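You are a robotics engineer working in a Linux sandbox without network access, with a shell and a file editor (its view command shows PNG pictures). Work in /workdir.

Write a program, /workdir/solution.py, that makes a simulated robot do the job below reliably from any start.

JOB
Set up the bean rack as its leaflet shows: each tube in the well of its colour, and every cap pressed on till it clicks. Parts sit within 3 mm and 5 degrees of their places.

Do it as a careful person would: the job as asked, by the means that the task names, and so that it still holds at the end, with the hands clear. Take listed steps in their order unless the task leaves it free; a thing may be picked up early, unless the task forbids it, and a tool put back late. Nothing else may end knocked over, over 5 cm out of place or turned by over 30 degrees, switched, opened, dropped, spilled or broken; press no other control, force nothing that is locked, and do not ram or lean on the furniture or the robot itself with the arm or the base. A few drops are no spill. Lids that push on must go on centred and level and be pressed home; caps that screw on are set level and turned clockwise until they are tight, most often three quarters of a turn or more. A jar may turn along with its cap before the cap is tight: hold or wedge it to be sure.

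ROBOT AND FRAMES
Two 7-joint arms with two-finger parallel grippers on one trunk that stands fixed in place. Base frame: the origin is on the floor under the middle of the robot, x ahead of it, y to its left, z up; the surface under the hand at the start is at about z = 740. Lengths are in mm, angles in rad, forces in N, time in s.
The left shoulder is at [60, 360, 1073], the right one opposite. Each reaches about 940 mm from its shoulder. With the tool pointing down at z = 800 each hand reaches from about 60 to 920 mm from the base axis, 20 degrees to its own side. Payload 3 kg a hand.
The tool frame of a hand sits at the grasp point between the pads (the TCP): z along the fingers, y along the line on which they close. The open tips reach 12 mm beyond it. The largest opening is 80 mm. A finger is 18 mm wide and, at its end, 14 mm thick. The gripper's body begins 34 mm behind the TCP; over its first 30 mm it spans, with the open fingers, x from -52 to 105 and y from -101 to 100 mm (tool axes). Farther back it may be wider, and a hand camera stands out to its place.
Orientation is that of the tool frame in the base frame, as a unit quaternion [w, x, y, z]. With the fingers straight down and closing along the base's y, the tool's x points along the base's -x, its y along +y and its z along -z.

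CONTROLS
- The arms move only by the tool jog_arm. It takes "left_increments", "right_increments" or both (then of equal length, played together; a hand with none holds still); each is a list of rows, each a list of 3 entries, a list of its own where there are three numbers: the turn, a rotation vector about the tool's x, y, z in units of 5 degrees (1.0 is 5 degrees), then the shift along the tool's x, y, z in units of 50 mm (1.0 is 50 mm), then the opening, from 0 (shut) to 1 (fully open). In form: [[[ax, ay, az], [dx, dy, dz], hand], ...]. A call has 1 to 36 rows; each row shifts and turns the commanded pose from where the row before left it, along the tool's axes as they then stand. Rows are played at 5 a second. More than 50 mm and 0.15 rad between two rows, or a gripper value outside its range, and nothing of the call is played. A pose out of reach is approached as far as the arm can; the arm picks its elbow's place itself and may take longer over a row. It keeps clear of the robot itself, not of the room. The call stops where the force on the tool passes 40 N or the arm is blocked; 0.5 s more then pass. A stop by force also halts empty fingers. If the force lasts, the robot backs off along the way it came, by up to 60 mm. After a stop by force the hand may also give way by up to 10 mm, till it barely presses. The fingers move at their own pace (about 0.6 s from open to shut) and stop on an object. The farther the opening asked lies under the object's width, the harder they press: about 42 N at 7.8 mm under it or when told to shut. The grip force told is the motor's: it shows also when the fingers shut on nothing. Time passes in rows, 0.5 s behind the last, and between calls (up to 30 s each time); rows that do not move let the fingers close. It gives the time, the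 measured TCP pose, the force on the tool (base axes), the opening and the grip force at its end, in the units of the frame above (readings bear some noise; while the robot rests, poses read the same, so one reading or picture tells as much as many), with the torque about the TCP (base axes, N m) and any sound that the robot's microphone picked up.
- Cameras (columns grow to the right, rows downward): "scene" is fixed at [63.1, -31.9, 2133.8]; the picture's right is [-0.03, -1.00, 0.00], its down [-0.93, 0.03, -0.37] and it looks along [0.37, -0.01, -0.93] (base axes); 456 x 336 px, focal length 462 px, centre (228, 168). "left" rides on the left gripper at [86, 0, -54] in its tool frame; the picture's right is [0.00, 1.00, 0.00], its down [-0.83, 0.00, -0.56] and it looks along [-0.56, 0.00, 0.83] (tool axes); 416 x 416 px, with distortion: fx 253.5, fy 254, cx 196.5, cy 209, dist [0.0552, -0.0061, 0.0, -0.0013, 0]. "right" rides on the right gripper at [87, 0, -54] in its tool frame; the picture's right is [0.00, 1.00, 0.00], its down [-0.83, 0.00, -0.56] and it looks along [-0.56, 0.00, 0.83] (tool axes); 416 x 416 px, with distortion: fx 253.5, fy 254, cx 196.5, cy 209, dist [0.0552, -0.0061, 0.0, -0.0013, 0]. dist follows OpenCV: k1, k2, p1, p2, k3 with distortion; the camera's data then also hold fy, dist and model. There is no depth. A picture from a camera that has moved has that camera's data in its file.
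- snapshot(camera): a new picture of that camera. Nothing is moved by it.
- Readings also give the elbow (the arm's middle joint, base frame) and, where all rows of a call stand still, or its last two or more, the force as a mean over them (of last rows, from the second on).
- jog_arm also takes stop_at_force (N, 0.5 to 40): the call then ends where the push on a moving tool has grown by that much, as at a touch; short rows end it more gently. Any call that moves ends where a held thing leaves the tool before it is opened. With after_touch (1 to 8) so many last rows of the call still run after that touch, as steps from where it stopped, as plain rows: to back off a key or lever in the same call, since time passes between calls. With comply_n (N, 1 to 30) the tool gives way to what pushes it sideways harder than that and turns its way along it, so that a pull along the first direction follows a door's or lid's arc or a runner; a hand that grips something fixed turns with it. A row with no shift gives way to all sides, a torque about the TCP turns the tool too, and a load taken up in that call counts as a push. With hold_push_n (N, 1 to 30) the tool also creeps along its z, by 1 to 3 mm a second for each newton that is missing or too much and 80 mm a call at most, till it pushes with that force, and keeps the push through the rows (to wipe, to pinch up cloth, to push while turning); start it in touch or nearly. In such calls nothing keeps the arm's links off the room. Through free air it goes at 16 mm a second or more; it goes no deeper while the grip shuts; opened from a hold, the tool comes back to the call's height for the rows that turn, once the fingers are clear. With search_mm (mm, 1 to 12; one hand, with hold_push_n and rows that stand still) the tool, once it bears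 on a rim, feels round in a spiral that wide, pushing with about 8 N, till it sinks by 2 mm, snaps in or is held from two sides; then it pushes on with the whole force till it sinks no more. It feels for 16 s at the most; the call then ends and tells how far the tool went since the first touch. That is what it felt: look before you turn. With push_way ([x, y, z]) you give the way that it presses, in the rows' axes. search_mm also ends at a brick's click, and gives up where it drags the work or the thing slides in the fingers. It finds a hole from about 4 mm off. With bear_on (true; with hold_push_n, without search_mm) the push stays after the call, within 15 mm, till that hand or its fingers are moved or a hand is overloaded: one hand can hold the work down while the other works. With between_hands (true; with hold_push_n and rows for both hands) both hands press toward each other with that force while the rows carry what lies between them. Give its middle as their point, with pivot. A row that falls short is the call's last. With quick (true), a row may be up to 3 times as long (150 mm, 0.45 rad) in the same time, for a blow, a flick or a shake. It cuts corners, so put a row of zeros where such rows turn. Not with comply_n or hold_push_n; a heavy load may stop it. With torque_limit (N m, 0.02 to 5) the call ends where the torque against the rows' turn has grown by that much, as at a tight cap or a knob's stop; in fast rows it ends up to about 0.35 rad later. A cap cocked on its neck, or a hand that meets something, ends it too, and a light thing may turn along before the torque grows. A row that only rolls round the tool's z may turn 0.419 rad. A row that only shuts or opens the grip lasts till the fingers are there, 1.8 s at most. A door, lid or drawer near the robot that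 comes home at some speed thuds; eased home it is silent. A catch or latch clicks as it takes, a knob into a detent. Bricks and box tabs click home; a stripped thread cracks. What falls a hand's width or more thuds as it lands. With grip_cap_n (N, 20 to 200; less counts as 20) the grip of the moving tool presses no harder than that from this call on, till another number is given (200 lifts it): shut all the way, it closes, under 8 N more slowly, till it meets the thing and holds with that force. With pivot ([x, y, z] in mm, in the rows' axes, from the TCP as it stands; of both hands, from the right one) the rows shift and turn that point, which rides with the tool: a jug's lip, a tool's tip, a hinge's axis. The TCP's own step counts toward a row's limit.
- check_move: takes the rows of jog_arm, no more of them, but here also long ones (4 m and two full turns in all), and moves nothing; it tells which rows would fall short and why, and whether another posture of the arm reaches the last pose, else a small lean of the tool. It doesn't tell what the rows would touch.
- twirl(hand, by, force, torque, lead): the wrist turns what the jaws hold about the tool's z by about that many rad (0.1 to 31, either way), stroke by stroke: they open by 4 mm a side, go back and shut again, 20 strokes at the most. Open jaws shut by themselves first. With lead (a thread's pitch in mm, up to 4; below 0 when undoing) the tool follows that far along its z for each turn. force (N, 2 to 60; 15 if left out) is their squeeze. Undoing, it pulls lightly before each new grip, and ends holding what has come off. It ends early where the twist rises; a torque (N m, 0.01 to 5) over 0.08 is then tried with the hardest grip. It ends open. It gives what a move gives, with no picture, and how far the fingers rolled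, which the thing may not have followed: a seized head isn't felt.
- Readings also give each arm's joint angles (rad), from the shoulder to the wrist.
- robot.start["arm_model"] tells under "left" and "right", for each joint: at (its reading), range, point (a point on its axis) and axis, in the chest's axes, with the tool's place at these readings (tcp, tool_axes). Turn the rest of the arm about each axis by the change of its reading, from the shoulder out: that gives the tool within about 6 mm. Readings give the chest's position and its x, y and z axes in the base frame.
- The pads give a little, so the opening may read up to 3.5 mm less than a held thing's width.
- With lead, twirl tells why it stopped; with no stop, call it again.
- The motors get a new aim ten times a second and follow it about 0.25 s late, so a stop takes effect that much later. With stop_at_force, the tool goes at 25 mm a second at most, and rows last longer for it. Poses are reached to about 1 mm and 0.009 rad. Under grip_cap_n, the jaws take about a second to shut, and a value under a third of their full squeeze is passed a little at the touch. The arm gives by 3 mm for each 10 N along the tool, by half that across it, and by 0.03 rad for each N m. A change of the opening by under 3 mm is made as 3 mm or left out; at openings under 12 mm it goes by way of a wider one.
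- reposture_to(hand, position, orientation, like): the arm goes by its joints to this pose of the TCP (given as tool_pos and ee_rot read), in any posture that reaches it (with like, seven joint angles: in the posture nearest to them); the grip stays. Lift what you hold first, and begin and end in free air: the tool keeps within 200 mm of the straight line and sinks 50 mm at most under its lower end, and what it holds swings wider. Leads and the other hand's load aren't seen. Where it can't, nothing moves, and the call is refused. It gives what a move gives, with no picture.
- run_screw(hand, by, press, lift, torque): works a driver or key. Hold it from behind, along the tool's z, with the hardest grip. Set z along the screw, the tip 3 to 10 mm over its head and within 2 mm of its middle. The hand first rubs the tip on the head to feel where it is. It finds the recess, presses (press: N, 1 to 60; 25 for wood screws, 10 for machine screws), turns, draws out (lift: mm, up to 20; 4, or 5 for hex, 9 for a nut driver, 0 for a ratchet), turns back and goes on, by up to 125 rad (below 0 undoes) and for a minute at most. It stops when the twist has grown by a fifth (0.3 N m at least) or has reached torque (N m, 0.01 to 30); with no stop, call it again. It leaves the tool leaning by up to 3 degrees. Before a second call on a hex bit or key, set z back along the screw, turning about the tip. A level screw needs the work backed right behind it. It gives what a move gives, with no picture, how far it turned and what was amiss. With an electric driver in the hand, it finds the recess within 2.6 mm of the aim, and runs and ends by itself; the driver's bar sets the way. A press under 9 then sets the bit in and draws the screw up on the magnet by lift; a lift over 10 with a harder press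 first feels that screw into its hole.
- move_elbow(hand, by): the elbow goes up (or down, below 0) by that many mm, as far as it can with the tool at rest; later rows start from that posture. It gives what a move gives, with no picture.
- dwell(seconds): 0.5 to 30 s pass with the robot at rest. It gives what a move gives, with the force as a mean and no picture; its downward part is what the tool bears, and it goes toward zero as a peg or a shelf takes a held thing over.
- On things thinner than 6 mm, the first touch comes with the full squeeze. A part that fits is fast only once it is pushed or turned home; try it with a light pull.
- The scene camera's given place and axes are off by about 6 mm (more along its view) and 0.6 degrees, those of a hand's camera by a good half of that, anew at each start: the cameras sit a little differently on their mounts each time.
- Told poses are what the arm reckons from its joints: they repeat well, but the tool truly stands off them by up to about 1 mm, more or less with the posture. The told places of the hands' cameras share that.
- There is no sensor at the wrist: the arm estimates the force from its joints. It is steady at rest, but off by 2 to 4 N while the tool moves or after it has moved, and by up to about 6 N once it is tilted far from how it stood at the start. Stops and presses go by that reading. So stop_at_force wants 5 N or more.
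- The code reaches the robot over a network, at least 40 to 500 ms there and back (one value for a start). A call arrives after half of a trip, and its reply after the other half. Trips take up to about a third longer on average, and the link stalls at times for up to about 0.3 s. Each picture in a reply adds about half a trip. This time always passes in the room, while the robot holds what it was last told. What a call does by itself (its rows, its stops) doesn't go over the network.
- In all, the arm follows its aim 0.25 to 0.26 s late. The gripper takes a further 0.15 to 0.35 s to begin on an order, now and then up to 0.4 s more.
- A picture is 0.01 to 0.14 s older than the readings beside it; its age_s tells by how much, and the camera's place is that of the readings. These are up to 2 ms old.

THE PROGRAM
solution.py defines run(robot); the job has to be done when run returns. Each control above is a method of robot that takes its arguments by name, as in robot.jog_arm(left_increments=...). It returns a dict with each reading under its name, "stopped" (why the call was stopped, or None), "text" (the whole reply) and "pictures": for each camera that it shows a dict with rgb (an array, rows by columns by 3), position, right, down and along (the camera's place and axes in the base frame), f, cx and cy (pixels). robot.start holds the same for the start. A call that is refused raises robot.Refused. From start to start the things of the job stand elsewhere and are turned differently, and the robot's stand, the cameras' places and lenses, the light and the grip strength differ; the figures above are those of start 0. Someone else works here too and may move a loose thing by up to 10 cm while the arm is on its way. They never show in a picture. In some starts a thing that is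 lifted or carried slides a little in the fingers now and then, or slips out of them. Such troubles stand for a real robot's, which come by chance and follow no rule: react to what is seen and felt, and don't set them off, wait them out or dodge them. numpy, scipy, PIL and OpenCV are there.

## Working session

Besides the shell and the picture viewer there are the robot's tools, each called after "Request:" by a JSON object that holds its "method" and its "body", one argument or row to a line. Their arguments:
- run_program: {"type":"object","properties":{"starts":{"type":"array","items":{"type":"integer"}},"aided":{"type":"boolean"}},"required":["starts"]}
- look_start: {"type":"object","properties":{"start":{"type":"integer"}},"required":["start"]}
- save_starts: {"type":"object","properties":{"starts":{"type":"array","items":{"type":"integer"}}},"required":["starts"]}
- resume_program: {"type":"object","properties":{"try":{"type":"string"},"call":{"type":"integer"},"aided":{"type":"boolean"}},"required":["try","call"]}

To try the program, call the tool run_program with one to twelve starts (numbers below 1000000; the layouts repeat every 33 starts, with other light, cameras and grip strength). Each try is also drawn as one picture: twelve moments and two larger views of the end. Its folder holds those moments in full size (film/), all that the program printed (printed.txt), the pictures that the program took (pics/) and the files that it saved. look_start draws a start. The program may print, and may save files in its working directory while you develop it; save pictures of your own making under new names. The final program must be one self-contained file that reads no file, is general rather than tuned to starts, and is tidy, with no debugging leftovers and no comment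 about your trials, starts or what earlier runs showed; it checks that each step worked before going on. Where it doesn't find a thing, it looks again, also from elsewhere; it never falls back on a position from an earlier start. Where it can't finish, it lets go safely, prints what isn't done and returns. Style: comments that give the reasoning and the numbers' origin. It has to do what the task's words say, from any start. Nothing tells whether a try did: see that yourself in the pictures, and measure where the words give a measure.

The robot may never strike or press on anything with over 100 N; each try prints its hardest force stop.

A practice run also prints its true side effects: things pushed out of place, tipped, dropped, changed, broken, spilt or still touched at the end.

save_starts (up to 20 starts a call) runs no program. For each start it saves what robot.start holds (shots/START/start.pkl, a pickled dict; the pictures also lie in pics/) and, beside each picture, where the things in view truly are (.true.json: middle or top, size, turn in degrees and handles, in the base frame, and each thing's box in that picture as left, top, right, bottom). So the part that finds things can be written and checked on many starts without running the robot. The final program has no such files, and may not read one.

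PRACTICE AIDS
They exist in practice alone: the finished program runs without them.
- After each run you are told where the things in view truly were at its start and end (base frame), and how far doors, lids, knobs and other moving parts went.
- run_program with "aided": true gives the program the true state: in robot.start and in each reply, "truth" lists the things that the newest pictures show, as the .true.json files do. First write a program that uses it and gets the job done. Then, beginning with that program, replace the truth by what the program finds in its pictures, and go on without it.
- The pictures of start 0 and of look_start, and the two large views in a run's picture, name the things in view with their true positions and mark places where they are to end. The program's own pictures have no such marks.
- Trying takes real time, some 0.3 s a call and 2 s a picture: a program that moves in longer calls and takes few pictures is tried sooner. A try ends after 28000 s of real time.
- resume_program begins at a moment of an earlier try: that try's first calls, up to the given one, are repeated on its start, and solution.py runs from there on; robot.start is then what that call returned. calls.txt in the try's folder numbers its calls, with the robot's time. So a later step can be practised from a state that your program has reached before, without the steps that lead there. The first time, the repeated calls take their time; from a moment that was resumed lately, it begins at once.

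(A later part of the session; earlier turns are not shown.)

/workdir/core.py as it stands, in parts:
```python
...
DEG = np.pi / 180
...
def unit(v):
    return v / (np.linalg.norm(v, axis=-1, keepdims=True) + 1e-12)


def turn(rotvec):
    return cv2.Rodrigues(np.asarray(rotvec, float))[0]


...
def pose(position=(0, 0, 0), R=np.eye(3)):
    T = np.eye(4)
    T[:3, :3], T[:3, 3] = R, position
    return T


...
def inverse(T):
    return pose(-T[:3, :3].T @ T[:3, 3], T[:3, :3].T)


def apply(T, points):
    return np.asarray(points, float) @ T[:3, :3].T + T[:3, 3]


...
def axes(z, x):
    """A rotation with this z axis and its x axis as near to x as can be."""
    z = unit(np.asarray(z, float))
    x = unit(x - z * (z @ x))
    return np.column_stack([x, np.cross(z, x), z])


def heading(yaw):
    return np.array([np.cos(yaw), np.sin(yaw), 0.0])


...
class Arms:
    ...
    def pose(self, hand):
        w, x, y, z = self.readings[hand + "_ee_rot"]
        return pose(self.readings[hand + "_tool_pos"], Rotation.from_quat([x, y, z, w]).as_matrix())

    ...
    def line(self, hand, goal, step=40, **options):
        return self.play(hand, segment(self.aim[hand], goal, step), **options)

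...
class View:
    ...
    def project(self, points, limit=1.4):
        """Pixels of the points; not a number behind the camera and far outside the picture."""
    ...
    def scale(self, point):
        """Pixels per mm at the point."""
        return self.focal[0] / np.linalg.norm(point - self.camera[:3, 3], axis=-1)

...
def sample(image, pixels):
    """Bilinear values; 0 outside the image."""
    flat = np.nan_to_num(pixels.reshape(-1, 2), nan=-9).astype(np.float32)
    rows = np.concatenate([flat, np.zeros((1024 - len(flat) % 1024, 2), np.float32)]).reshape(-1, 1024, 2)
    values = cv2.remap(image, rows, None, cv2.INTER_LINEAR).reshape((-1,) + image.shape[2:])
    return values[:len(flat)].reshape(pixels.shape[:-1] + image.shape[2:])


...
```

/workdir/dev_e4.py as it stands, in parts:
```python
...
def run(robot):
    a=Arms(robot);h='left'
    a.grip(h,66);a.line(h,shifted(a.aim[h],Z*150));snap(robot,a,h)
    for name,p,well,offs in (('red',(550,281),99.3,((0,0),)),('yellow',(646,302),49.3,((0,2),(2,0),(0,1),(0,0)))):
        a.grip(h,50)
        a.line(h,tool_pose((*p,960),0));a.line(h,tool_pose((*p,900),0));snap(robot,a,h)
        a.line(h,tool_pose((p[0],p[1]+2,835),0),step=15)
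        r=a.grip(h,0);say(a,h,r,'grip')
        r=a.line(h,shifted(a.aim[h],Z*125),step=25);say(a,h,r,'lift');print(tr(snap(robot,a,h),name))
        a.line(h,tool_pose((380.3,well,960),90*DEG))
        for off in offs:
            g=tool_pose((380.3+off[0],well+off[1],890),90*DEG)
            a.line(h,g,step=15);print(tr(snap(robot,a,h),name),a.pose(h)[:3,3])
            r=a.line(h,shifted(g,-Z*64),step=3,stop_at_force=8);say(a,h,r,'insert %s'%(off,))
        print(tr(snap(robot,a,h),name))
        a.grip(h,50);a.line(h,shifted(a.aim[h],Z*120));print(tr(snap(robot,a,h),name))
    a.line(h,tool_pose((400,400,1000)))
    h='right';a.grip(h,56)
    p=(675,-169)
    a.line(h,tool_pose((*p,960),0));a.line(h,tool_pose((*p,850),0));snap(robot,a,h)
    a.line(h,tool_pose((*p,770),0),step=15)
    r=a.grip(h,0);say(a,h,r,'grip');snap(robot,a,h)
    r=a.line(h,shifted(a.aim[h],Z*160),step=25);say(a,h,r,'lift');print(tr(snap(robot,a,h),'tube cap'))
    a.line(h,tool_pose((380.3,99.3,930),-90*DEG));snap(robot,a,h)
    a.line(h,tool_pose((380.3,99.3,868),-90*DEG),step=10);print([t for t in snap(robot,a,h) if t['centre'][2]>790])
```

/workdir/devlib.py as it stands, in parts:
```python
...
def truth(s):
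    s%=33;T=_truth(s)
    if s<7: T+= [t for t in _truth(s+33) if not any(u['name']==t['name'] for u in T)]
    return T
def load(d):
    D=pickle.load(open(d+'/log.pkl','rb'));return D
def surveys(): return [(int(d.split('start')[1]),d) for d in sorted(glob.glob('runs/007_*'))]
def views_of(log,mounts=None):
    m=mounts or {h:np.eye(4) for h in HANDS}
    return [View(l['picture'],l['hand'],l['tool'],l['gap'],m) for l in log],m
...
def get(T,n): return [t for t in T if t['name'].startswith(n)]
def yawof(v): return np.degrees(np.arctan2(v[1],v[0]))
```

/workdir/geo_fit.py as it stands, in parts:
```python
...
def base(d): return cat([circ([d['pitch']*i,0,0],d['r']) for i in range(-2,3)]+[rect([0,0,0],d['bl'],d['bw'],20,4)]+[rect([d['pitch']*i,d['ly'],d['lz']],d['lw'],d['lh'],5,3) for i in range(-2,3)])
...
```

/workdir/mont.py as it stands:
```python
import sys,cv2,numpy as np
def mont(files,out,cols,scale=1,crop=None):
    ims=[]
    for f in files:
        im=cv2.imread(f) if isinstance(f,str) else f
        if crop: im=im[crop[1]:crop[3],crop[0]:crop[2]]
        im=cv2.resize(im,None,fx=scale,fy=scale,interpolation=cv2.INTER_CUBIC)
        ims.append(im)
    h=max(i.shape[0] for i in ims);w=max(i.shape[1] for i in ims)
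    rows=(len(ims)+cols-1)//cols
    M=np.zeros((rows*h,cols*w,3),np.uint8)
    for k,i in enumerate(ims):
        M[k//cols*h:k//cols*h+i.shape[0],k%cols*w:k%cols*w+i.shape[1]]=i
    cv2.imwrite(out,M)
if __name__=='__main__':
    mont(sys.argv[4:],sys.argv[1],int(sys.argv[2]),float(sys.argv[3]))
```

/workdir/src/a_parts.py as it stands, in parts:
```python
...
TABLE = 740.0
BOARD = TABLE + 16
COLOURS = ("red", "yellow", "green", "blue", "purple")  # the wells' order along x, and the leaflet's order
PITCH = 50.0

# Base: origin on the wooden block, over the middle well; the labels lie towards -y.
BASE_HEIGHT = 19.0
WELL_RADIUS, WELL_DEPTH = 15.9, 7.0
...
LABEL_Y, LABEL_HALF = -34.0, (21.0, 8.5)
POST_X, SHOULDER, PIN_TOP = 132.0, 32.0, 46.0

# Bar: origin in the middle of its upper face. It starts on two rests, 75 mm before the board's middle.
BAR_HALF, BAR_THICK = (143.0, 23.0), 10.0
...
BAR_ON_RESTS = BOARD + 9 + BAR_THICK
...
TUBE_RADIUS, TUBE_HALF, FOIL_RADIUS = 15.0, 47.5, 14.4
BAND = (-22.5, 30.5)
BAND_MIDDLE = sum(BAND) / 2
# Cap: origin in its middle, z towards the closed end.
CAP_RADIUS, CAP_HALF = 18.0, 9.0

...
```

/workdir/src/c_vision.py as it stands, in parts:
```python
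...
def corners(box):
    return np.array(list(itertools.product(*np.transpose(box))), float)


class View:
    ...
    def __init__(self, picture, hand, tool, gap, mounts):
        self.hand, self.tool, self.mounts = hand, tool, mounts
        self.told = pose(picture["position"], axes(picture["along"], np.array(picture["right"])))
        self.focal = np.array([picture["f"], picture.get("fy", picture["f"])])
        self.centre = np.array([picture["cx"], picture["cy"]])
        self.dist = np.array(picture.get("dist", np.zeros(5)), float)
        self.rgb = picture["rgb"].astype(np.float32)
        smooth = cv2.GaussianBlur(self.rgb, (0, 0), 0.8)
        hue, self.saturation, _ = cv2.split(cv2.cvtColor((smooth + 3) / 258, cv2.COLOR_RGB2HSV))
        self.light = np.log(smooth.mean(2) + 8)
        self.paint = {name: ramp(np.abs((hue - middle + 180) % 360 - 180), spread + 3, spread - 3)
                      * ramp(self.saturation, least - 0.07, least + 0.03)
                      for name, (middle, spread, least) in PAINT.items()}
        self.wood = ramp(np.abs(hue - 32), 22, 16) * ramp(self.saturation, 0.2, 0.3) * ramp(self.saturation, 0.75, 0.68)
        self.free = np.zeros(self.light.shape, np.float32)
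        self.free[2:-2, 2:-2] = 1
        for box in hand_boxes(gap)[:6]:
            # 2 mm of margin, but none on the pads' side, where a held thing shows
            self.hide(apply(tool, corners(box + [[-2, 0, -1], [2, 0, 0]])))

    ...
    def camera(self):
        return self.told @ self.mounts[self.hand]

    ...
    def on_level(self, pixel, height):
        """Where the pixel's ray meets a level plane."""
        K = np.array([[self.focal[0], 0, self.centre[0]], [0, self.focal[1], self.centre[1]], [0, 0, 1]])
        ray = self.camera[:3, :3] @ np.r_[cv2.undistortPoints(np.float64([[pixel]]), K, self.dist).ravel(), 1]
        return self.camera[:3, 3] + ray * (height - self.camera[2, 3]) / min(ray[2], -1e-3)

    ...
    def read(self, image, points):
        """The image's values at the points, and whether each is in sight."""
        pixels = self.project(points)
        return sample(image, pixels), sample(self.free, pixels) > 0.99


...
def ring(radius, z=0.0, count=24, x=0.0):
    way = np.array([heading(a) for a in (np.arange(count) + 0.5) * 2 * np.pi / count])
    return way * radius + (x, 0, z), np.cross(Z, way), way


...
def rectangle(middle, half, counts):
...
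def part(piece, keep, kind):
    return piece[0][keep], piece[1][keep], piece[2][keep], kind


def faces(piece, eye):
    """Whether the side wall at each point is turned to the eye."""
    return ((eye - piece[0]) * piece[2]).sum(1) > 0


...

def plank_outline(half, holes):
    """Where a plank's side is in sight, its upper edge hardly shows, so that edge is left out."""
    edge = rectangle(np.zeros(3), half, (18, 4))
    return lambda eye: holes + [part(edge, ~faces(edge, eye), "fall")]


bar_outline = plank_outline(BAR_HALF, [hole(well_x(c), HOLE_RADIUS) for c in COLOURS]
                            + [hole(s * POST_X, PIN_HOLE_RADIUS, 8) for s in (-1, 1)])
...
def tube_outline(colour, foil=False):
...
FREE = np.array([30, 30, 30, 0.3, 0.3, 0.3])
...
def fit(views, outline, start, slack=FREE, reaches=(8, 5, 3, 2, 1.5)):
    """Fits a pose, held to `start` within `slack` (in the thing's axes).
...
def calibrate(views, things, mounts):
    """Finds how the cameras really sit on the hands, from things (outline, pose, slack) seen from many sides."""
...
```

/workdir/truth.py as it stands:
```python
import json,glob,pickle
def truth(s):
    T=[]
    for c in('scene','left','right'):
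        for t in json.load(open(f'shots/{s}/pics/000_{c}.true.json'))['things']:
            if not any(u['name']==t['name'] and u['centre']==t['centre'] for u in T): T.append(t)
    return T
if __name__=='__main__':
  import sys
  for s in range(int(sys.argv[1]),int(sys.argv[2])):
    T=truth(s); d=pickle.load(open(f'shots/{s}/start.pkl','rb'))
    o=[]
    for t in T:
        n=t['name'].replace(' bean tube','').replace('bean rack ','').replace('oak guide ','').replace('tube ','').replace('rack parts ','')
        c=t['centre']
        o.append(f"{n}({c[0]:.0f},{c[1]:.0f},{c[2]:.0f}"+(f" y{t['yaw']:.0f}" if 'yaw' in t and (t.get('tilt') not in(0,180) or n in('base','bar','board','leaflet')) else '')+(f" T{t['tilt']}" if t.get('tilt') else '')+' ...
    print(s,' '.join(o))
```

View /workdir/v/a.png

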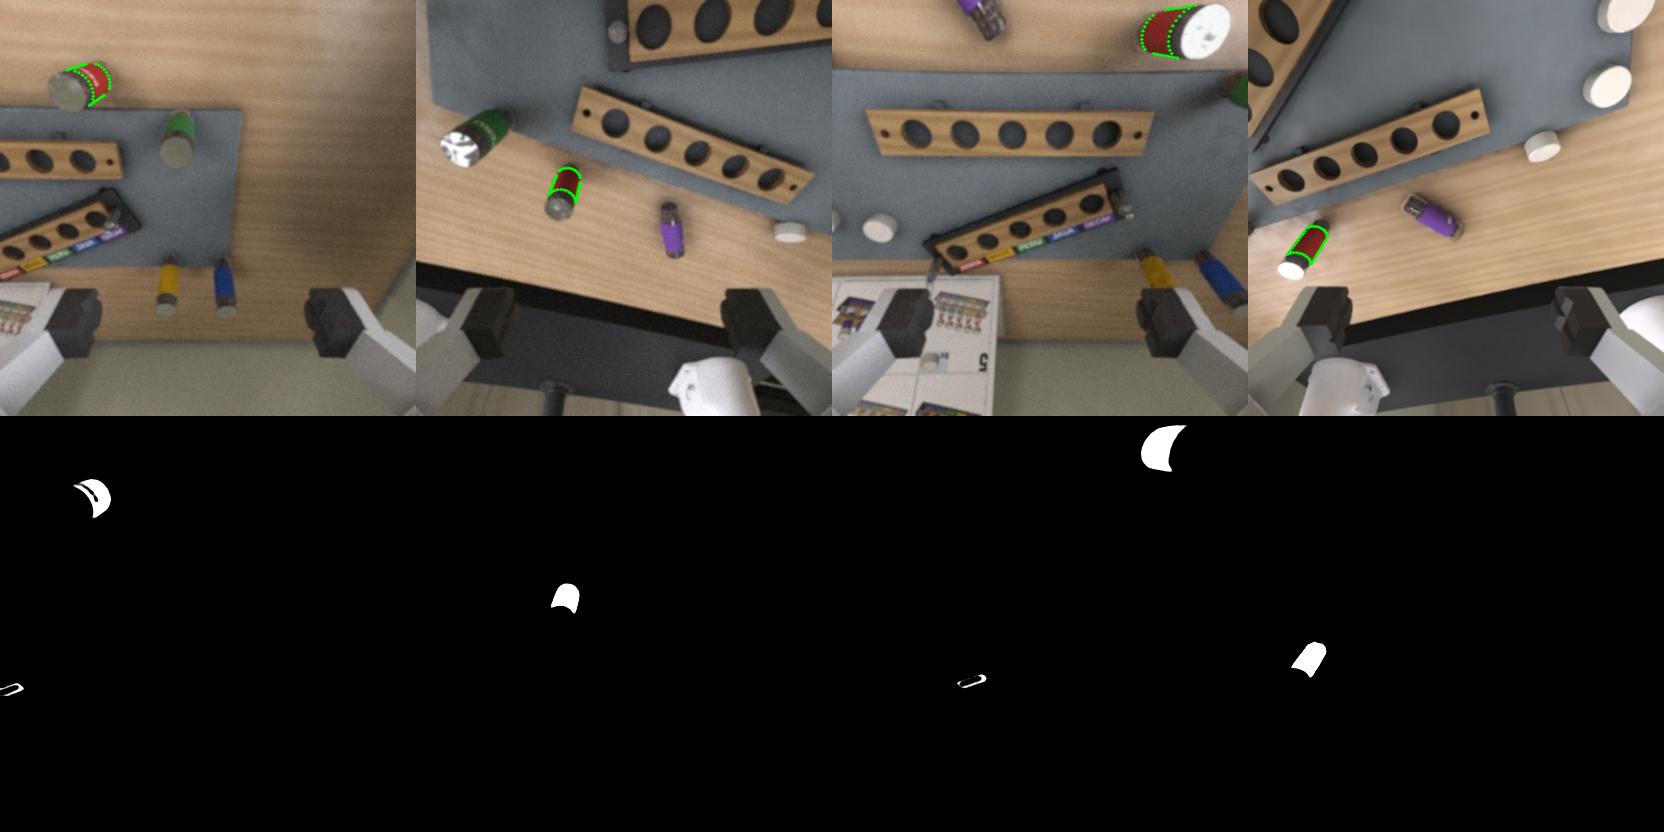

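```bash
cd /workdir && cat > t4.py <<'EOF'
from devlib import *
from mont import mont
D=load('runs/012_start0');V,m=views_of(D['log'])
B=pose((565,18,0),turn(-91*DEG*Z))
ims=[]
for k in (0,len(V)-2,len(V)-3):
    g=np.stack(np.meshgrid(np.arange(-150,150,.5),np.arange(-60,60,.5)),-1);P=apply(B,np.dstack([g,np.full(g.shape[:2],765.)]))
    im=np.ascontiguousarray(sample(V[k].rgb,V[k].project(P))[...,::-1].clip(0,255).astype(np.uint8))
    for x in range(-140,150,20): cv2.line(im,((x+150)*2,0),((x+150)*2,12),(0,255,0));cv2.putText(im,str(x),((x+150)*2-12,24),0,.3,(0,255,0))
    for y in range(-40,60,20): cv2.line(im,(0,(y+60)*2),(12,(y+60)*2),(0,255,0))
    ims.append(im)
def crop(v,p,r=45,n=200):
    c=v.project(np.array(p,float));s=v.scale(np.array(p,float))*r
    if not np.isfinite(c).all() or sample(v.free,c[None])[0]<.99: return None
    M=np.array([[2*s/n,0,c[0]-s],[0,2*s/n,c[1]-s]]);return cv2.warpAffine(v.rgb[...,::-1].astype(np.uint8),M,(n,n),flags=cv2.INTER_CUBIC|cv2.WARP_INVERSE_MAP)
cs=[]
for s,d in surveys():
    V,m=views_of(load(d)['log'])
    for t in truth(s):
        if (t['name']=='tube cap' and t['tilt']>170) or ('bean tube' in t['name'] and t['tilt']>80 and len(cs)%4==0 and s in(36,48)):
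            p=np.array(t['centre']);vs=sorted(V,key=lambda v:-v.scale(p));c=[x for x in (crop(v,p,45 if 'cap' in t['name'] else 65) for v in vs) if x is not None][:4]
            cs+=c+[np.zeros((200,200,3),np.uint8)]*(4-len(c))
mont(ims,'v/a.png',2);mont(cs,'v/b.png',8)
EOF
python3 t4.py
```

```text
(no output)
```

View /workdir/v/a.png

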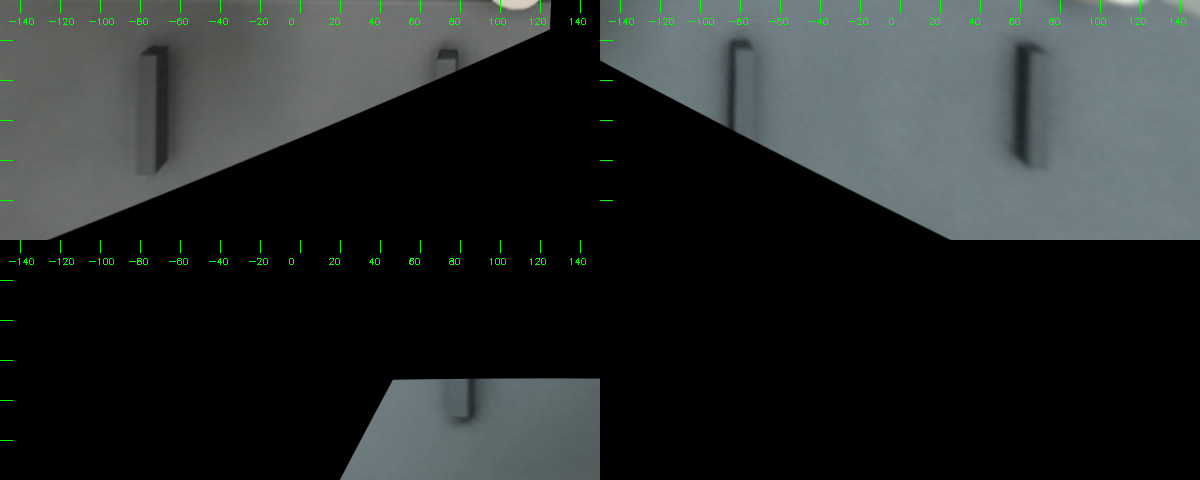

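View /workdir/v/b.png

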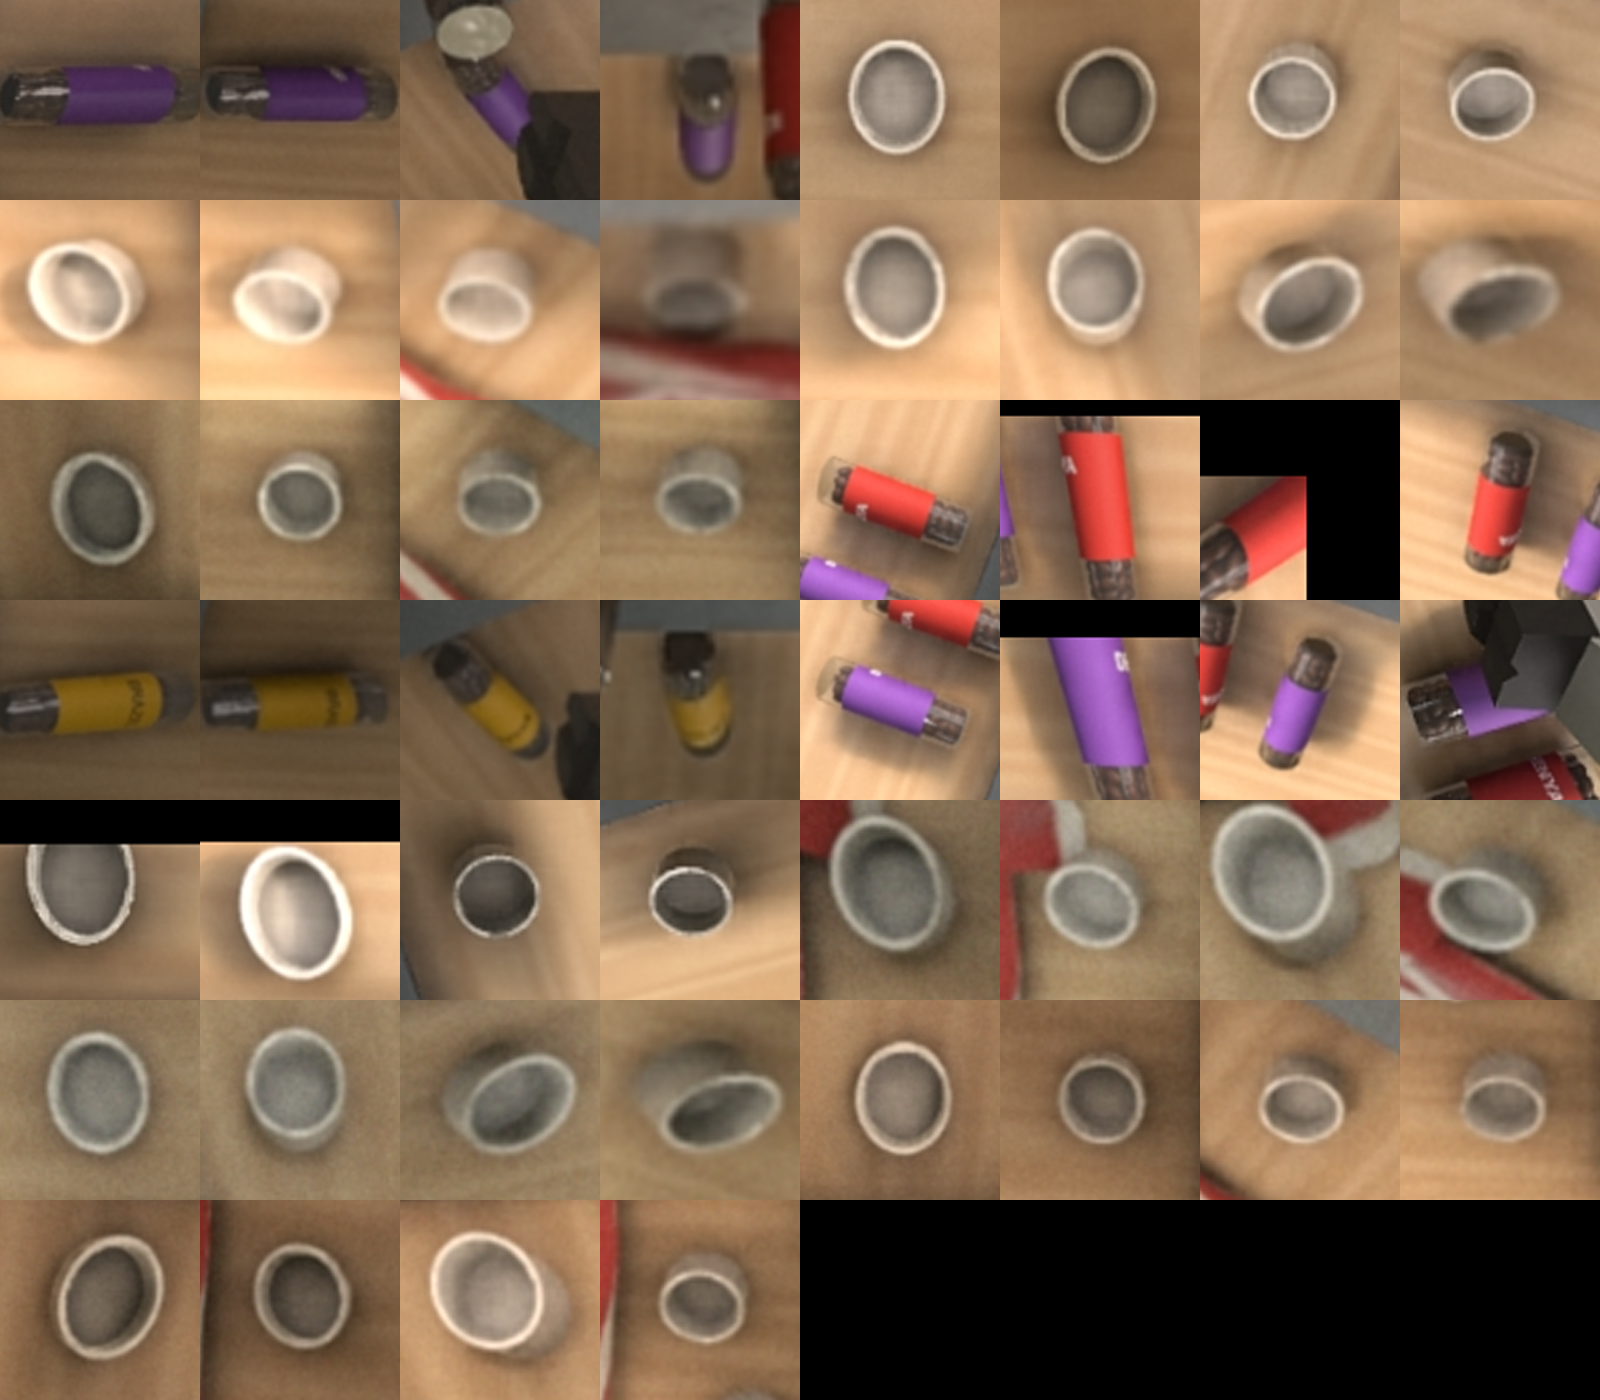

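```bash
cd /workdir && python3 - <<'EOF'
import re
s=open('src/a_parts.py').read()
s=s.replace('''BOARD = TABLE + 16
''','''BOARD = TABLE + 16
BOARD_HALF = (290.0, 130.0)  # the board's origin is in the middle of its upper face; its y points away from the robot
LEAFLET_HALF_WIDTH, LEAFLET_LENGTH, LEAFLET_LEAN = 210.0, 297.0, 27 * DEG  # origin in the middle of its foot
''')
s=s.replace('''# Bar: origin in the middle of its upper face. It starts on two rests, 75 mm before the board's middle.''','''# Bar: origin in the middle of its upper face. It starts on two rests of 9 mm that are part of the board.''')
s=s.replace('''CAP_RADIUS, CAP_HALF = 18.0, 9.0''','''CAP_RADIUS, CAP_BORE, CAP_HALF = 18.0, 15.6, 9.0''')
open('src/a_parts.py','w').write(s)
s=open('src/c_vision.py').read()
s=s.replace('''        self.light = np.log(smooth.mean(2) + 8)
''','''        self.light = np.log(smooth.mean(2) + 8)
        self.red, self.blue = np.log(smooth[..., 0] + 8), np.log(smooth[..., 2] + 8)
''')
s=s.replace("hue, self.saturation, _ =","hue, saturation, _ =").replace("self.saturation","saturation")
s=s.replace('''def plank_outline(half, holes):
    """Where a plank's side is in sight, its upper edge hardly shows, so that edge is left out."""
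    edge = rectangle(np.zeros(3), half, (18, 4))
    return lambda eye: holes + [part(edge, ~faces(edge, eye), "fall")]

''','''def plank_outline(half, holes, counts=(18, 4), kind="fall"):
    """Where a plank's side is in sight, its upper edge hardly shows, so that edge is left out."""
    edge = rectangle(np.zeros(3), half, counts)
    return lambda eye: holes + [part(edge, ~faces(edge, eye), kind)]

''')
s=s.replace('''bar_outline = plank''','''board_outline = plank_outline(BOARD_HALF, [], (30, 16), "any")
bar_outline = plank''')
open('src/c_vision.py','w').write(s)
EOF
cat > src/d_find.py <<'EOF'


# ---------------------------------------------------------------- finding the things

CELL = 3.0
WORK_AREA = ((180, -560), (1060, 620))
GRID = np.stack(np.meshgrid(*[np.arange(low, high, CELL) for low, high in np.transpose(WORK_AREA)]), -1)
LEVEL = np.array([30, 30, 0.5, 0.2 * DEG, 0.2 * DEG, 0.3])  # slack of a thing that stands flat at a known height


def level(height):
    """The cells of the table's plan, at this height."""
    return np.dstack([GRID, np.full(GRID.shape[:2], height)])


def on_plan(image, points):
    return sample(image, (points[..., :2] - WORK_AREA[0]) / CELL)


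def fuse(views, height, measure):
    """A plan of measure(view, pixels), averaged over the views; steep views count the most, and one alone less."""
    points, total, weight = level(height), 0, 0.15
    for view in views:
        pixels = view.project(points)
        share = cv2.erode(sample(view.free, pixels), np.ones((9, 9))) * unit(view.camera[:3, 3] - points)[..., 2] ** 2
        total, weight = total + share * measure(view, pixels), weight + share
    return (total / weight).astype(np.float32)


def peaks(image, height, least, count):
    top = (image == maximum_filter(image, 9)) & (image > least)
    return level(height)[top][np.argsort(-image[top])[:count]]


def annulus_mean(image, inner, outer):
    n = int(outer / CELL)
    radius = CELL * np.hypot(*np.mgrid[-n:n + 1, -n:n + 1])
    kernel = ((radius >= inner) & (radius <= outer)).astype(np.float32)
    return cv2.filter2D(image, -1, kernel / kernel.sum())


def bare_wood(views):
    """A plan of where the table is bare: one view that sees wood there is enough."""
    points = level(TABLE)
    return np.max([annulus_mean(np.multiply(*view.read(view.wood, points)), 0, 6) for view in views], 0)


def find_board(views):
    """The board, as the rectangle that has no wood just inside its edge and wood just outside."""
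    wood = fuse(views, BOARD - 6, lambda view, pixels: sample(view.wood, pixels))
    offsets = CELL * np.dstack(np.mgrid[-115:116, -115:116][::-1])
    best = -1.0, None
    for yaw in np.arange(-178, 0, 4) * DEG:
        beyond = (np.abs(offsets @ turn(Z * yaw)[:2, :2]) - BOARD_HALF).max(2)
        kernel = (np.sign(beyond) * (np.abs(beyond) < 24)).astype(np.float32)
        match = cv2.filter2D(wood, -1, kernel / (kernel > 0).sum(), borderType=cv2.BORDER_CONSTANT)
        if match.max() > best[0]:
            best = match.max(), pose(level(BOARD).reshape(-1, 3)[match.argmax()], turn(Z * yaw))
    return fit(views, board_outline, best[1], LEVEL, (14, 10, 6, 4))[0] if best[0] > 0.25 else None


def find_leaflet(views, board):
    """The leaflet behind the board, as the sheet that has wood before its foot and beside its lower corners."""
    up = np.array([0, np.sin(LEAFLET_LEAN), np.cos(LEAFLET_LEAN)])
    edge = [(X * x, up, -Y) for x in np.linspace(-190, 190, 8)]
    edge += [(X * side * LEAFLET_HALF_WIDTH + up * v, -X * side, X * side) for side in (-1, 1) for v in (20, 50, 80, 110)]
    probes = np.array([[point + 7 * inward for point, inward, _ in edge], [point + 7 * out for point, _, out in edge]])

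    def best_of(start, xs, ys, yaws):
        poses = np.array([start @ pose((x, y, 0), turn(Z * yaw)) for x, y, yaw in itertools.product(xs, ys, yaws)])
        points = np.einsum("nij,skj->nski", poses[:, :3, :3], probes) + poses[:, None, None, :3, 3]
        total, weight = 0, 1
        for view in views:
            wood, seen = view.read(view.wood, points)
            total, weight = total + seen.all(1) * (wood[:, 1] - wood[:, 0]), weight + seen.all(1)
        scores = (total / weight).mean(1)
        return scores.max(), poses[scores.argmax()]

    behind = board @ pose((0, BOARD_HALF[1], TABLE - BOARD))
    _, T = best_of(behind, np.arange(-500, 501, 12), np.arange(5, 130, 10), np.array([-4, 0, 4]) * DEG)
    score, T = best_of(T, np.arange(-16, 17, 4), np.arange(-12, 13, 3), np.arange(-4, 5) * DEG)
    return T if score > 0.15 else None


def best_row(maps, height):
    """The best row of five marks a pitch apart, mark k being read in maps[k]: (score, pose of its middle)."""
    ways = np.array([heading(a) for a in np.arange(0, 360, 2) * DEG])
    best = 0.0, None
    for k, image in enumerate(maps):
        for peak in peaks(image, height, 0.1, 10):
            scores = np.mean([np.sqrt(on_plan(m, peak + ways * PITCH * (j - k)).clip(0)) for j, m in enumerate(maps)], 0)
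            way = ways[scores.argmax()]
            if scores.max() > best[0]:
                best = scores.max(), pose(peak + way * PITCH * (2 - k), axes(Z, way))
    return best


def best_fit(results, least):
    T, share, _ = max(results, key=lambda result: result[1], default=(None, 0, 0))
    return T if share > least else None


def find_base(views, outline=base_outline):
    """The base, by its row of coloured labels."""
    results = []
    for support in (BOARD, TABLE):
        height = support + BASE_HEIGHT - WELL_DEPTH
        maps = [annulus_mean(fuse(views, height, lambda v, pixels: sample(v.paint[c], pixels)), 0, 9) for c in COLOURS]
        score, row = best_row(maps, height)
        if score > 0.35:
            results.append(fit(views, outline, row @ pose((0, -LABEL_Y, WELL_DEPTH)), reaches=(12, 10, 8)))
    return best_fit(results, 0.25)


def find_bar(views, base):
    """The loose bar, by its row of holes: dark spots in wood, or on the table just their rims."""
    def holes(view, pixels):
        light = sample(view.light, pixels)
        depth = annulus_mean(light, 18, 22) - annulus_mean(light, 0, 14)
        return np.clip(depth, 0, 0.6) * annulus_mean(sample(view.wood, pixels), 18, 22) ** 2

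    results = []
    for height in (BAR_ON_RESTS, BOARD + BAR_THICK, TABLE + BAR_THICK, base[2, 3] + PIN_TOP + BAR_THICK / 2):
        local = apply(inverse(base), level(height))
        off_block = (np.abs(local[..., 0]) > 130) | (np.abs(local[..., 1]) > 25) | (local[..., 2] > SHOULDER)
        score, row = best_row([fuse(views, height, holes) * off_block] * 5, height)
        if score > 0.2:
            result = fit(views, bar_outline, row, reaches=(10, 8, 6))
            if np.linalg.norm(result[0][:3, 3] - base[:3, 3]) > 15:  # else it has settled on the base's wells
                results.append(result)
    return best_fit(results, 0.25)


def band_scores(views, colour, poses):
    """For each pose, how well the band would be of the colour and its surroundings not: 0 to 1."""
    middles, axis = np.array([T[:3, 3] for T in poses]), np.array([T[:3, 2] for T in poses])
    # (angle round the tube from the eye, radius, height)
    inside = [(a, TUBE_RADIUS, z) for a in (-0.8, 0, 0.8) for z in np.linspace(BAND[0] + 5, BAND[1] - 5, 5)]
    outside = [(a, TUBE_RADIUS + 6, z) for a in (-1.5, 1.5) for z in np.linspace(BAND[0] + 5, BAND[1] - 5, 3)]
    outside += [(a, TUBE_RADIUS, z) for a in (-0.5, 0, 0.5) for z in (BAND[0] - 8, BAND[1] + 8)]
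    angle, radius, height = np.array(inside + outside).T[..., None]
    total, weight = 0, 0.2
    for view in views:
        sight = unit(view.camera[:3, 3] - middles)
        across = np.cross(axis, sight)
        side, front = unit(across)[:, None], unit(np.cross(across, axis))[:, None]
        paint, seen = view.read(view.paint[colour], middles[:, None] + height * axis[:, None]
                                + radius * (np.cos(angle) * front + np.sin(angle) * side))
        share = seen.all(1) * (across ** 2).sum(1) * np.minimum(view.scale(middles), 1)
        score = paint[:, :len(inside)].mean(1) - 1.5 * paint[:, len(inside):].mean(1)
        total, weight = total + share * score.clip(0), weight + share
    return total / weight


def foil_end_lead(views, T):
    """Above 0 if T's z points to the foil: 15 mm beyond the band it is clear there, and dark with beans below."""
    middle, axis, total, weight = apply(T, Z * BAND_MIDDLE), T[:3, 2], 0, 0.02
    for view in views:
        side = unit(np.cross(axis, view.camera[:3, 3] - middle))
        front, levels, squareness = np.cross(side, axis), [], 1
        for end in (1, -1):
            tip = middle + end * axis * (BAND[1] - BAND_MIDDLE + 15.5)
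            slant = end * axis @ unit(view.camera[:3, 3] - tip)
            # Seen aslant, the beans reach farthest on the tube's near or far side.
            outermost = -front * np.clip(30 * slant, -11, 11)
            probes = [tip + outermost + axis * along + side * across for along in (-2, 2) for across in (-6, 0, 6)]
            levels.append(view.read(view.red, np.array(probes)))
            squareness *= 1 - slant ** 2
        if levels[0][1].all() and levels[1][1].all():
            share = (squareness * min(view.scale(middle), 1.5)) ** 2
            total, weight = total + share * (np.median(levels[0][0]) - np.median(levels[1][0])), weight + share
    return total / weight


def is_upright(T):
    return T[2, 2] > 0.7


def settle_tube(views, colour, T, reaches=(12, 8, 5, 3, 2)):
    """Fits a tube near T. A lying one gets its z towards the foil."""
    if is_upright(T):
        return fit(views, tube_outline(colour), pose(T[:3, 3]), (30, 30, 1.5, 0.5 * DEG, 0.5 * DEG, 0.01), reaches)
    slack = (2, 30, 30, 0.5, 3 * DEG, 0.01)
    T, share, count = fit(views, tube_outline(colour), pose(T[:3, 3], axes(T[:3, 2], Z)), slack, reaches)
    if foil_end_lead(views, T) < 0:
        T = T @ pose(2 * BAND_MIDDLE * Z, turn(np.pi * X))
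    return T, share, count


def find_tube(views, colour):
    """A loose tube, by its band: each patch of the colour suggests poses, and all views judge them."""
    guesses = []
    for view in views:
        mask = cv2.morphologyEx((view.paint[colour] * view.free > 0.5).astype(np.uint8), cv2.MORPH_CLOSE, np.ones((3, 3)))
        _, _, stats, centroids = cv2.connectedComponentsWithStats(mask)
        for area, pixel in zip(stats[1:, cv2.CC_STAT_AREA], centroids[1:]):
            spot = view.on_level(pixel, BOARD + 20)
            inside = (spot[:2] > WORK_AREA[0]).all() and (spot[:2] < WORK_AREA[1]).all()
            if inside and 250 < area / view.scale(spot) ** 2 < 4500:  # a band shows 30 x 53 mm, more when it stands
                for support in (TABLE, BOARD):
                    # What shows of a standing band lies 12 mm before the tube's axis on average.
                    front = view.on_level(pixel, support + TUBE_HALF + BAND_MIDDLE)
                    guesses.append(pose(front + 12 * unit((front - view.camera[:3, 3]) * (1, 1, 0)) - Z * BAND_MIDDLE))
                    middle = view.on_level(pixel, support + TUBE_RADIUS + 6) - 6 * Z
                    guesses += [pose(middle - heading(a) * BAND_MIDDLE, axes(heading(a), Z))
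                                for a in np.arange(0, 180, 15) * DEG]
    if not guesses:
        return None
    tried, results = [], []
    for k in np.argsort(-band_scores(views, colour, guesses)):
        if len(tried) < 5 and all(np.linalg.norm(guesses[k][:3, 3] - T[:3, 3]) > 12 for T in tried):
            tried.append(guesses[k])
            T, share, count = settle_tube(views, colour, guesses[k])
            results.append((T, band_scores(views, colour, [T])[0] * share, count))
    DBG.append(sorted([round(float(r[1]),2) for r in results])[::-1])
    return best_fit(results, 0.15)


def hollowness(views, T):
    """Above 0 if the end of the cap that T's z points to is the open one: its rim is lighter than what lies within."""
    total, weight = 0, 0.05
    for view in views:
        facing = T[:3, 2] @ unit(view.camera[:3, 3] - T[:3, 3])
        radii = (CAP_RADIUS - 1.3, CAP_RADIUS - 2.3, CAP_BORE - 3, CAP_BORE - 6)
        light, seen = view.read(view.light, apply(T, [ring(r, np.sign(facing) * CAP_HALF)[0] for r in radii]))
        seen = seen.all(0)
        if seen.mean() > 0.6:
            contrast = np.median((light[:2].max(0) - light[2:].min(0))[seen])
            share = (facing * min(view.scale(T[:3, 3]), 2)) ** 2
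            total, weight = total + share * np.sign(facing) * (contrast - 0.08), weight + share
    return total / weight


def settle_cap(views, T, reaches=(8, 5, 3, 2, 1.5)):
    """Fits a cap near T, with its z towards the closed end."""
    T, share, count = fit(views, cap_outline, T, (30, 30, 8, 0.3, 0.3, 0.01), reaches)
    return T @ pose(R=turn(np.pi * X)) if hollowness(views, T) > 0 else T, share, count


def find_caps(views, board, taken):
    """Loose caps, as (score, pose), the surest first. `taken` tells for points whether another thing is there."""
    def stands_out(view, pixels):
        # A cap is lighter than the board, and less brown than the table.
        red, blue = (annulus_mean(sample(m, pixels), 0, 15) - annulus_mean(sample(m, pixels), 24, 30)
                     for m in (view.red, view.blue))
        return np.clip(np.maximum(blue, 2 * (blue - red)), 0, 0.7)

    height = TABLE + 17  # between the middles of caps on the table and on the board
    blobs, found = fuse(views, height, stands_out), []
    for spot in [spot for spot in peaks(blobs, height, 0.12, 60) if not taken(spot)][:16]:
        near = [v for v in views if v.scale(spot) > 0.45 and v.read(v.free, spot)[1]]
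        local = apply(inverse(board), spot)
        beyond = np.abs(local[:2]) - BOARD_HALF
        guesses = [pose(spot + Z * (support + CAP_HALF - height)) for support, possible in
                   ((BOARD, beyond.max() < 8), (TABLE, beyond.max() > 8)) if possible]
        if abs(beyond.max()) < 30:  # it may lean on the board's edge
            outward = board[:3, beyond.argmax()] * np.sign(local[beyond.argmax()])
            guesses.append(pose(spot, axes(Z + 0.7 * outward, outward)))
        results = [settle_cap(near, T) for T in guesses if near]
        if best_fit(results, 0.6) is None:  # or lie on its side
            results += [settle_cap(near, pose(spot + Z * (guesses[0][2, 3] + CAP_HALF - height), axes(heading(a), Z)))
                        for a in np.arange(0, 180, 45) * DEG if near]
        T, share, count = max(results, key=lambda result: result[1], default=(None, 0, 0))
        if count > 50 and T[2, 3] < BOARD + 35 and not taken(T[:3, 3]):
            found.append((share, T, float(on_plan(blobs, spot)), count))
    found.sort(key=lambda entry: -entry[0])
    return [entry for k, entry in enumerate(found)
            if all(np.linalg.norm(entry[1][:3, 3] - other[1][:3, 3]) > 25 for other in found[:k])]
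DBG=[]
EOF
cat > t.py <<'EOF'
from devlib import *
from mont import mont
import os
from multiprocessing import Pool
def one(sd):
    s,d=sd;out=[]
    T=truth(s);t0=time.time();V,m=views_of(load(d)['log'])
    b=find_base(V);t1=time.time();a=find_bar(V,b);t2=time.time()
    b,a=calibrate(V,[(base_outline,b,FREE),(bar_outline,a,FREE)],m);t3=time.time()
    tb=get(T,'bean rack base')[0];ta=get(T,'oak')[0];tt=get(T,'rack parts')[0];tl=get(T,'bean rack leaf')
    bo=find_board(V);t4=time.time();le=find_leaflet(V,bo);t5=time.time()
    o=f"{s} base{apply(b,[0,-6,13.5])-tb['centre']} bar{apply(a,[0,0,-5])-ta['centre']} board{bo[:2,3]-tt['centre'][:2]} {yawof(bo[:,0])-tt['yaw']:.1f} leaflet"+('None' if le is None else f"{apply(le,[0,96,0])[:2]-tl[0]['centre'][:2]} {yawof(le[:,0])-tl[0]['yaw']:.1f}" if tl else str(le[:3,3]))+' %.1f %.1f %.1f %.1f %.1f'%(t1-t0,t2-t1,t3-t2,t4-t3,t5-t4)+'\n   '
    tubes={}
    for c in COLOURS:
        P=tubes[c]=find_tube(V,c);t=get(T,c+' bean')[0]
        o+=f" {c[0]} "+('NONE' if P is None else str(P[:3,3]-t['centre'])+('' if is_upright(P) else f" dir{(yawof(P[:,2])-t['yaw']+180)%360-180:.0f} lead{foil_end_lead(V,P):.2f}"))+str(DBG[-1][:1])
    return o+' %.1f'%(time.time()-t5),(s,dict(m=m,base=b,bar=a,board=bo,leaflet=le,tubes=tubes)),(bare_wood(V)*255).astype(np.uint8)
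if __name__=='__main__':
    cv2.setNumThreads(1);R=Pool(2).map(one,surveys())
    for r in R: print(r[0])
    pickle.dump(dict(r[1] for r in R),open('data/cal.pkl','wb'))
    mont([np.dstack([r[2][::-1,::-1].T]*3) for r in R],'v/a.png',4)
EOF
OMP_NUM_THREADS=1 OPENBLAS_NUM_THREADS=1 python3 t.py
```

```text
34 base[ 1.  -0.6 -0.7] bar[ 0.3 -0.2 -1.8] board[ 0.2 -0.2] 0.0 leaflet[0.3 0.2] -1.0 2.2 1.9 0.4 0.7 0.2
    r [ 0.2 -0.2 -0.6][0.6] y [ 0.6 -0.1 -0.6][0.66] g [ 0.2  0.  -1.3][0.54] b [ 0.6  0.1 -1. ][0.37] p [ 0.2 -0.4 -1.3] dir-90 lead0.64[0.75] 2.8
35 base[-0.2  0.9 -0.2] bar[ 0.   0.6 -0.5] board[-0.3  0.5] -0.0 leaflet[ 4.7 -0.9] -0.0 2.2 1.9 0.4 0.6 0.2
    r [-0.4  0.8 -0.7][0.4] y [ 0.4  0.1 -0.4] dir90 lead0.32[0.68] g [-0.3  0.6 -0.5][0.53] b [-0.1  1.   0.6][0.54] p [ 0.2  1.  -0.1][0.74] 2.8
36 base[-0.9  1.1 -0.3] bar[-0.7  1.1 -1.4] board[-0.6  1.1] 0.0 leaflet[ 864.6 -170.7  737.1] 2.3 1.8 0.4 0.6 0.2
    r [-0.1  1.7 -2.4][0.62] y [-0.8  1.1 -0.8][0.73] g [-0.7  0.7 -0.7][0.61] b [-0.7  1.2  0.3][0.61] p [-1.   0.8 -0.9] dir-90 lead0.33[0.52] 2.6
38 base[-0.1 -0.6 -0.4] bar[-0.5 -0.3 -1.2] board[-0.7 -0.9] 0.3 leaflet[ 811.  -336.3  737.9] 2.2 1.9 0.4 0.6 0.2
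    r [-0.5  0.1 -1.2] dir90 lead0.52[0.84] y [-0.3 -0.5 -0.3][0.73] g [-0.1  0.4 -2.3][0.64] b [-0.1 -0.3  0.4][0.37] p [-0.5 -0.4 -1.2][0.64] 2.8
41 base[ 0.1 -0.6  0.2] bar[ 0.3 -0.5 -0.4] board[-0.   0.4] 0.3 leaflet[ 3.7 -4.3] -0.7 2.1 1.9 0.4 0.6 0.2
    r [ 0.   0.1 -0.3][0.74] y [0.2 0.4 0.2][0.72] g [-0.2  0.8 -0.1][0.41] b [0.1 0.5 0.8][0.51] p [0.5 0.4 0.7][0.47] 2.8
42 base[-0.4  0.8  0.5] bar[-0.2  0.7 -1.1] board[0.3 0.4] 0.1 leaflet[ 1.4 -0.8] 0.1 2.1 1.9 0.4 0.6 0.2
    r [-0.9  0.1  0.7] dir-90 lead0.26[0.6] y [ 0.2  0.4 -0.3] dir90 lead0.03[0.77] g [-0.7  0.1 -0.4][0.61] b [-0.6  0.8  0.7][0.53] p [-0.5  0.5 -0.3][0.57] 2.7
45 base[-0.9  0.3 -0.3] bar[-0.2  0.6 -1.8] board[-0.1  0.4] 0.0 leaflet[ 911.8 -225.6  736.5] 2.1 1.9 0.4 0.6 0.2
    r [-0.2 -0.  -1.2][0.67] y [-1.2 -0.3 -0.6] dir-90 lead0.38[0.38] g [-0.1  0.7 -1.6][0.65] b [-0.9  0.2  0.6][0.66] p [-0.   0.8 -1.8] dir88 lead0.17[0.41] 2.6
46 base[ 0.2  0.5 -0.7] bar[ 0.1 -0.4 -1.3] board[0.2 0.2] -0.4 leaflet[ 1.2 -0.6] -0.4 2.2 1.8 0.4 0.7 0.2
    r [-0.4 -0.2 -1.1][0.71] y [-0.2 -0.1  0.6][0.72] g [ 0.   0.2 -1.2][0.62] b [ 0.2  0.6 -1.4] dir-90 lead0.10[0.61] p [-0.2  0.2  0.1][0.57] 2.8
48 base[-0.3 -0.6 -1. ] bar[-0.4 -0.4 -1.1] board[-0.7 -0.4] -0.0 leaflet[ 814.1 -164.5  738.1] 2.1 1.8 0.4 0.6 0.2
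    r [-1.5 -0.3 -0.7] dir89 lead0.69[0.79] y [-1.2 -1.2 -0.1] dir89 lead0.21[0.62] g [ 0.  -0.4 -0.9][0.54] b [-0.2 -0.5 -0.7][0.52] p [-1.5 -1.  -0.6] dir-89 lead0.51[0.76] 2.8
49 base[-0.9 -0.5 -0.3] bar[-0.8  0.2 -1.1] board[-0.2 -0.6] -0.1 leaflet[1.6 2.8] -1.1 2.2 1.9 0.4 0.6 0.2
    r [-1.2 -0.1 -1.2][0.66] y [-1.6 -0.3 -0.2] dir-90 lead0.43[0.62] g [-0.8 -0.2 -1. ][0.51] b [-0.8  0.1 -0.7][0.57] p [-1.  -0.4  0.1] dir90 lead0.26[0.71] 2.7
53 base[-0.4  0.7  1. ] bar[-0.2  1.1 -0.1] board[-0.   0.5] 0.0 leaflet[ 0.  -0.7] 0.0 2.1 1.8 0.4 0.6 0.2
    r [-0.5  1.8 -0.2] dir90 lead0.03[0.64] y [-0.3  1.4  1.4][0.68] g [-0.5  0.8 -0.2] dir-90 lead0.48[0.8] b [-0.1  1.1 -0.1] dir90 lead0.19[0.48] p [-0.7  1.4 -0.4] dir-90 lead0.11[0.68] 2.7
59 base[-0.7 -0.1  0.3] bar[-0.4  0.1 -1.3] board[-0.2 -0.3] -0.0 leaflet[ 814.6 -218.4  737.5] 2.2 1.9 0.4 0.6 0.2
    r [-0.1 -0.  -0.8][0.67] y [ 0.1  0.2 -0.2][0.7] g [-0.4 -0.1 -0.3] dir-90 lead0.21[0.6] b [-0.1  0.1  0.1][0.29] p [-0.4  0.1 -0.3] dir89 lead0.19[0.58] 2.6
```

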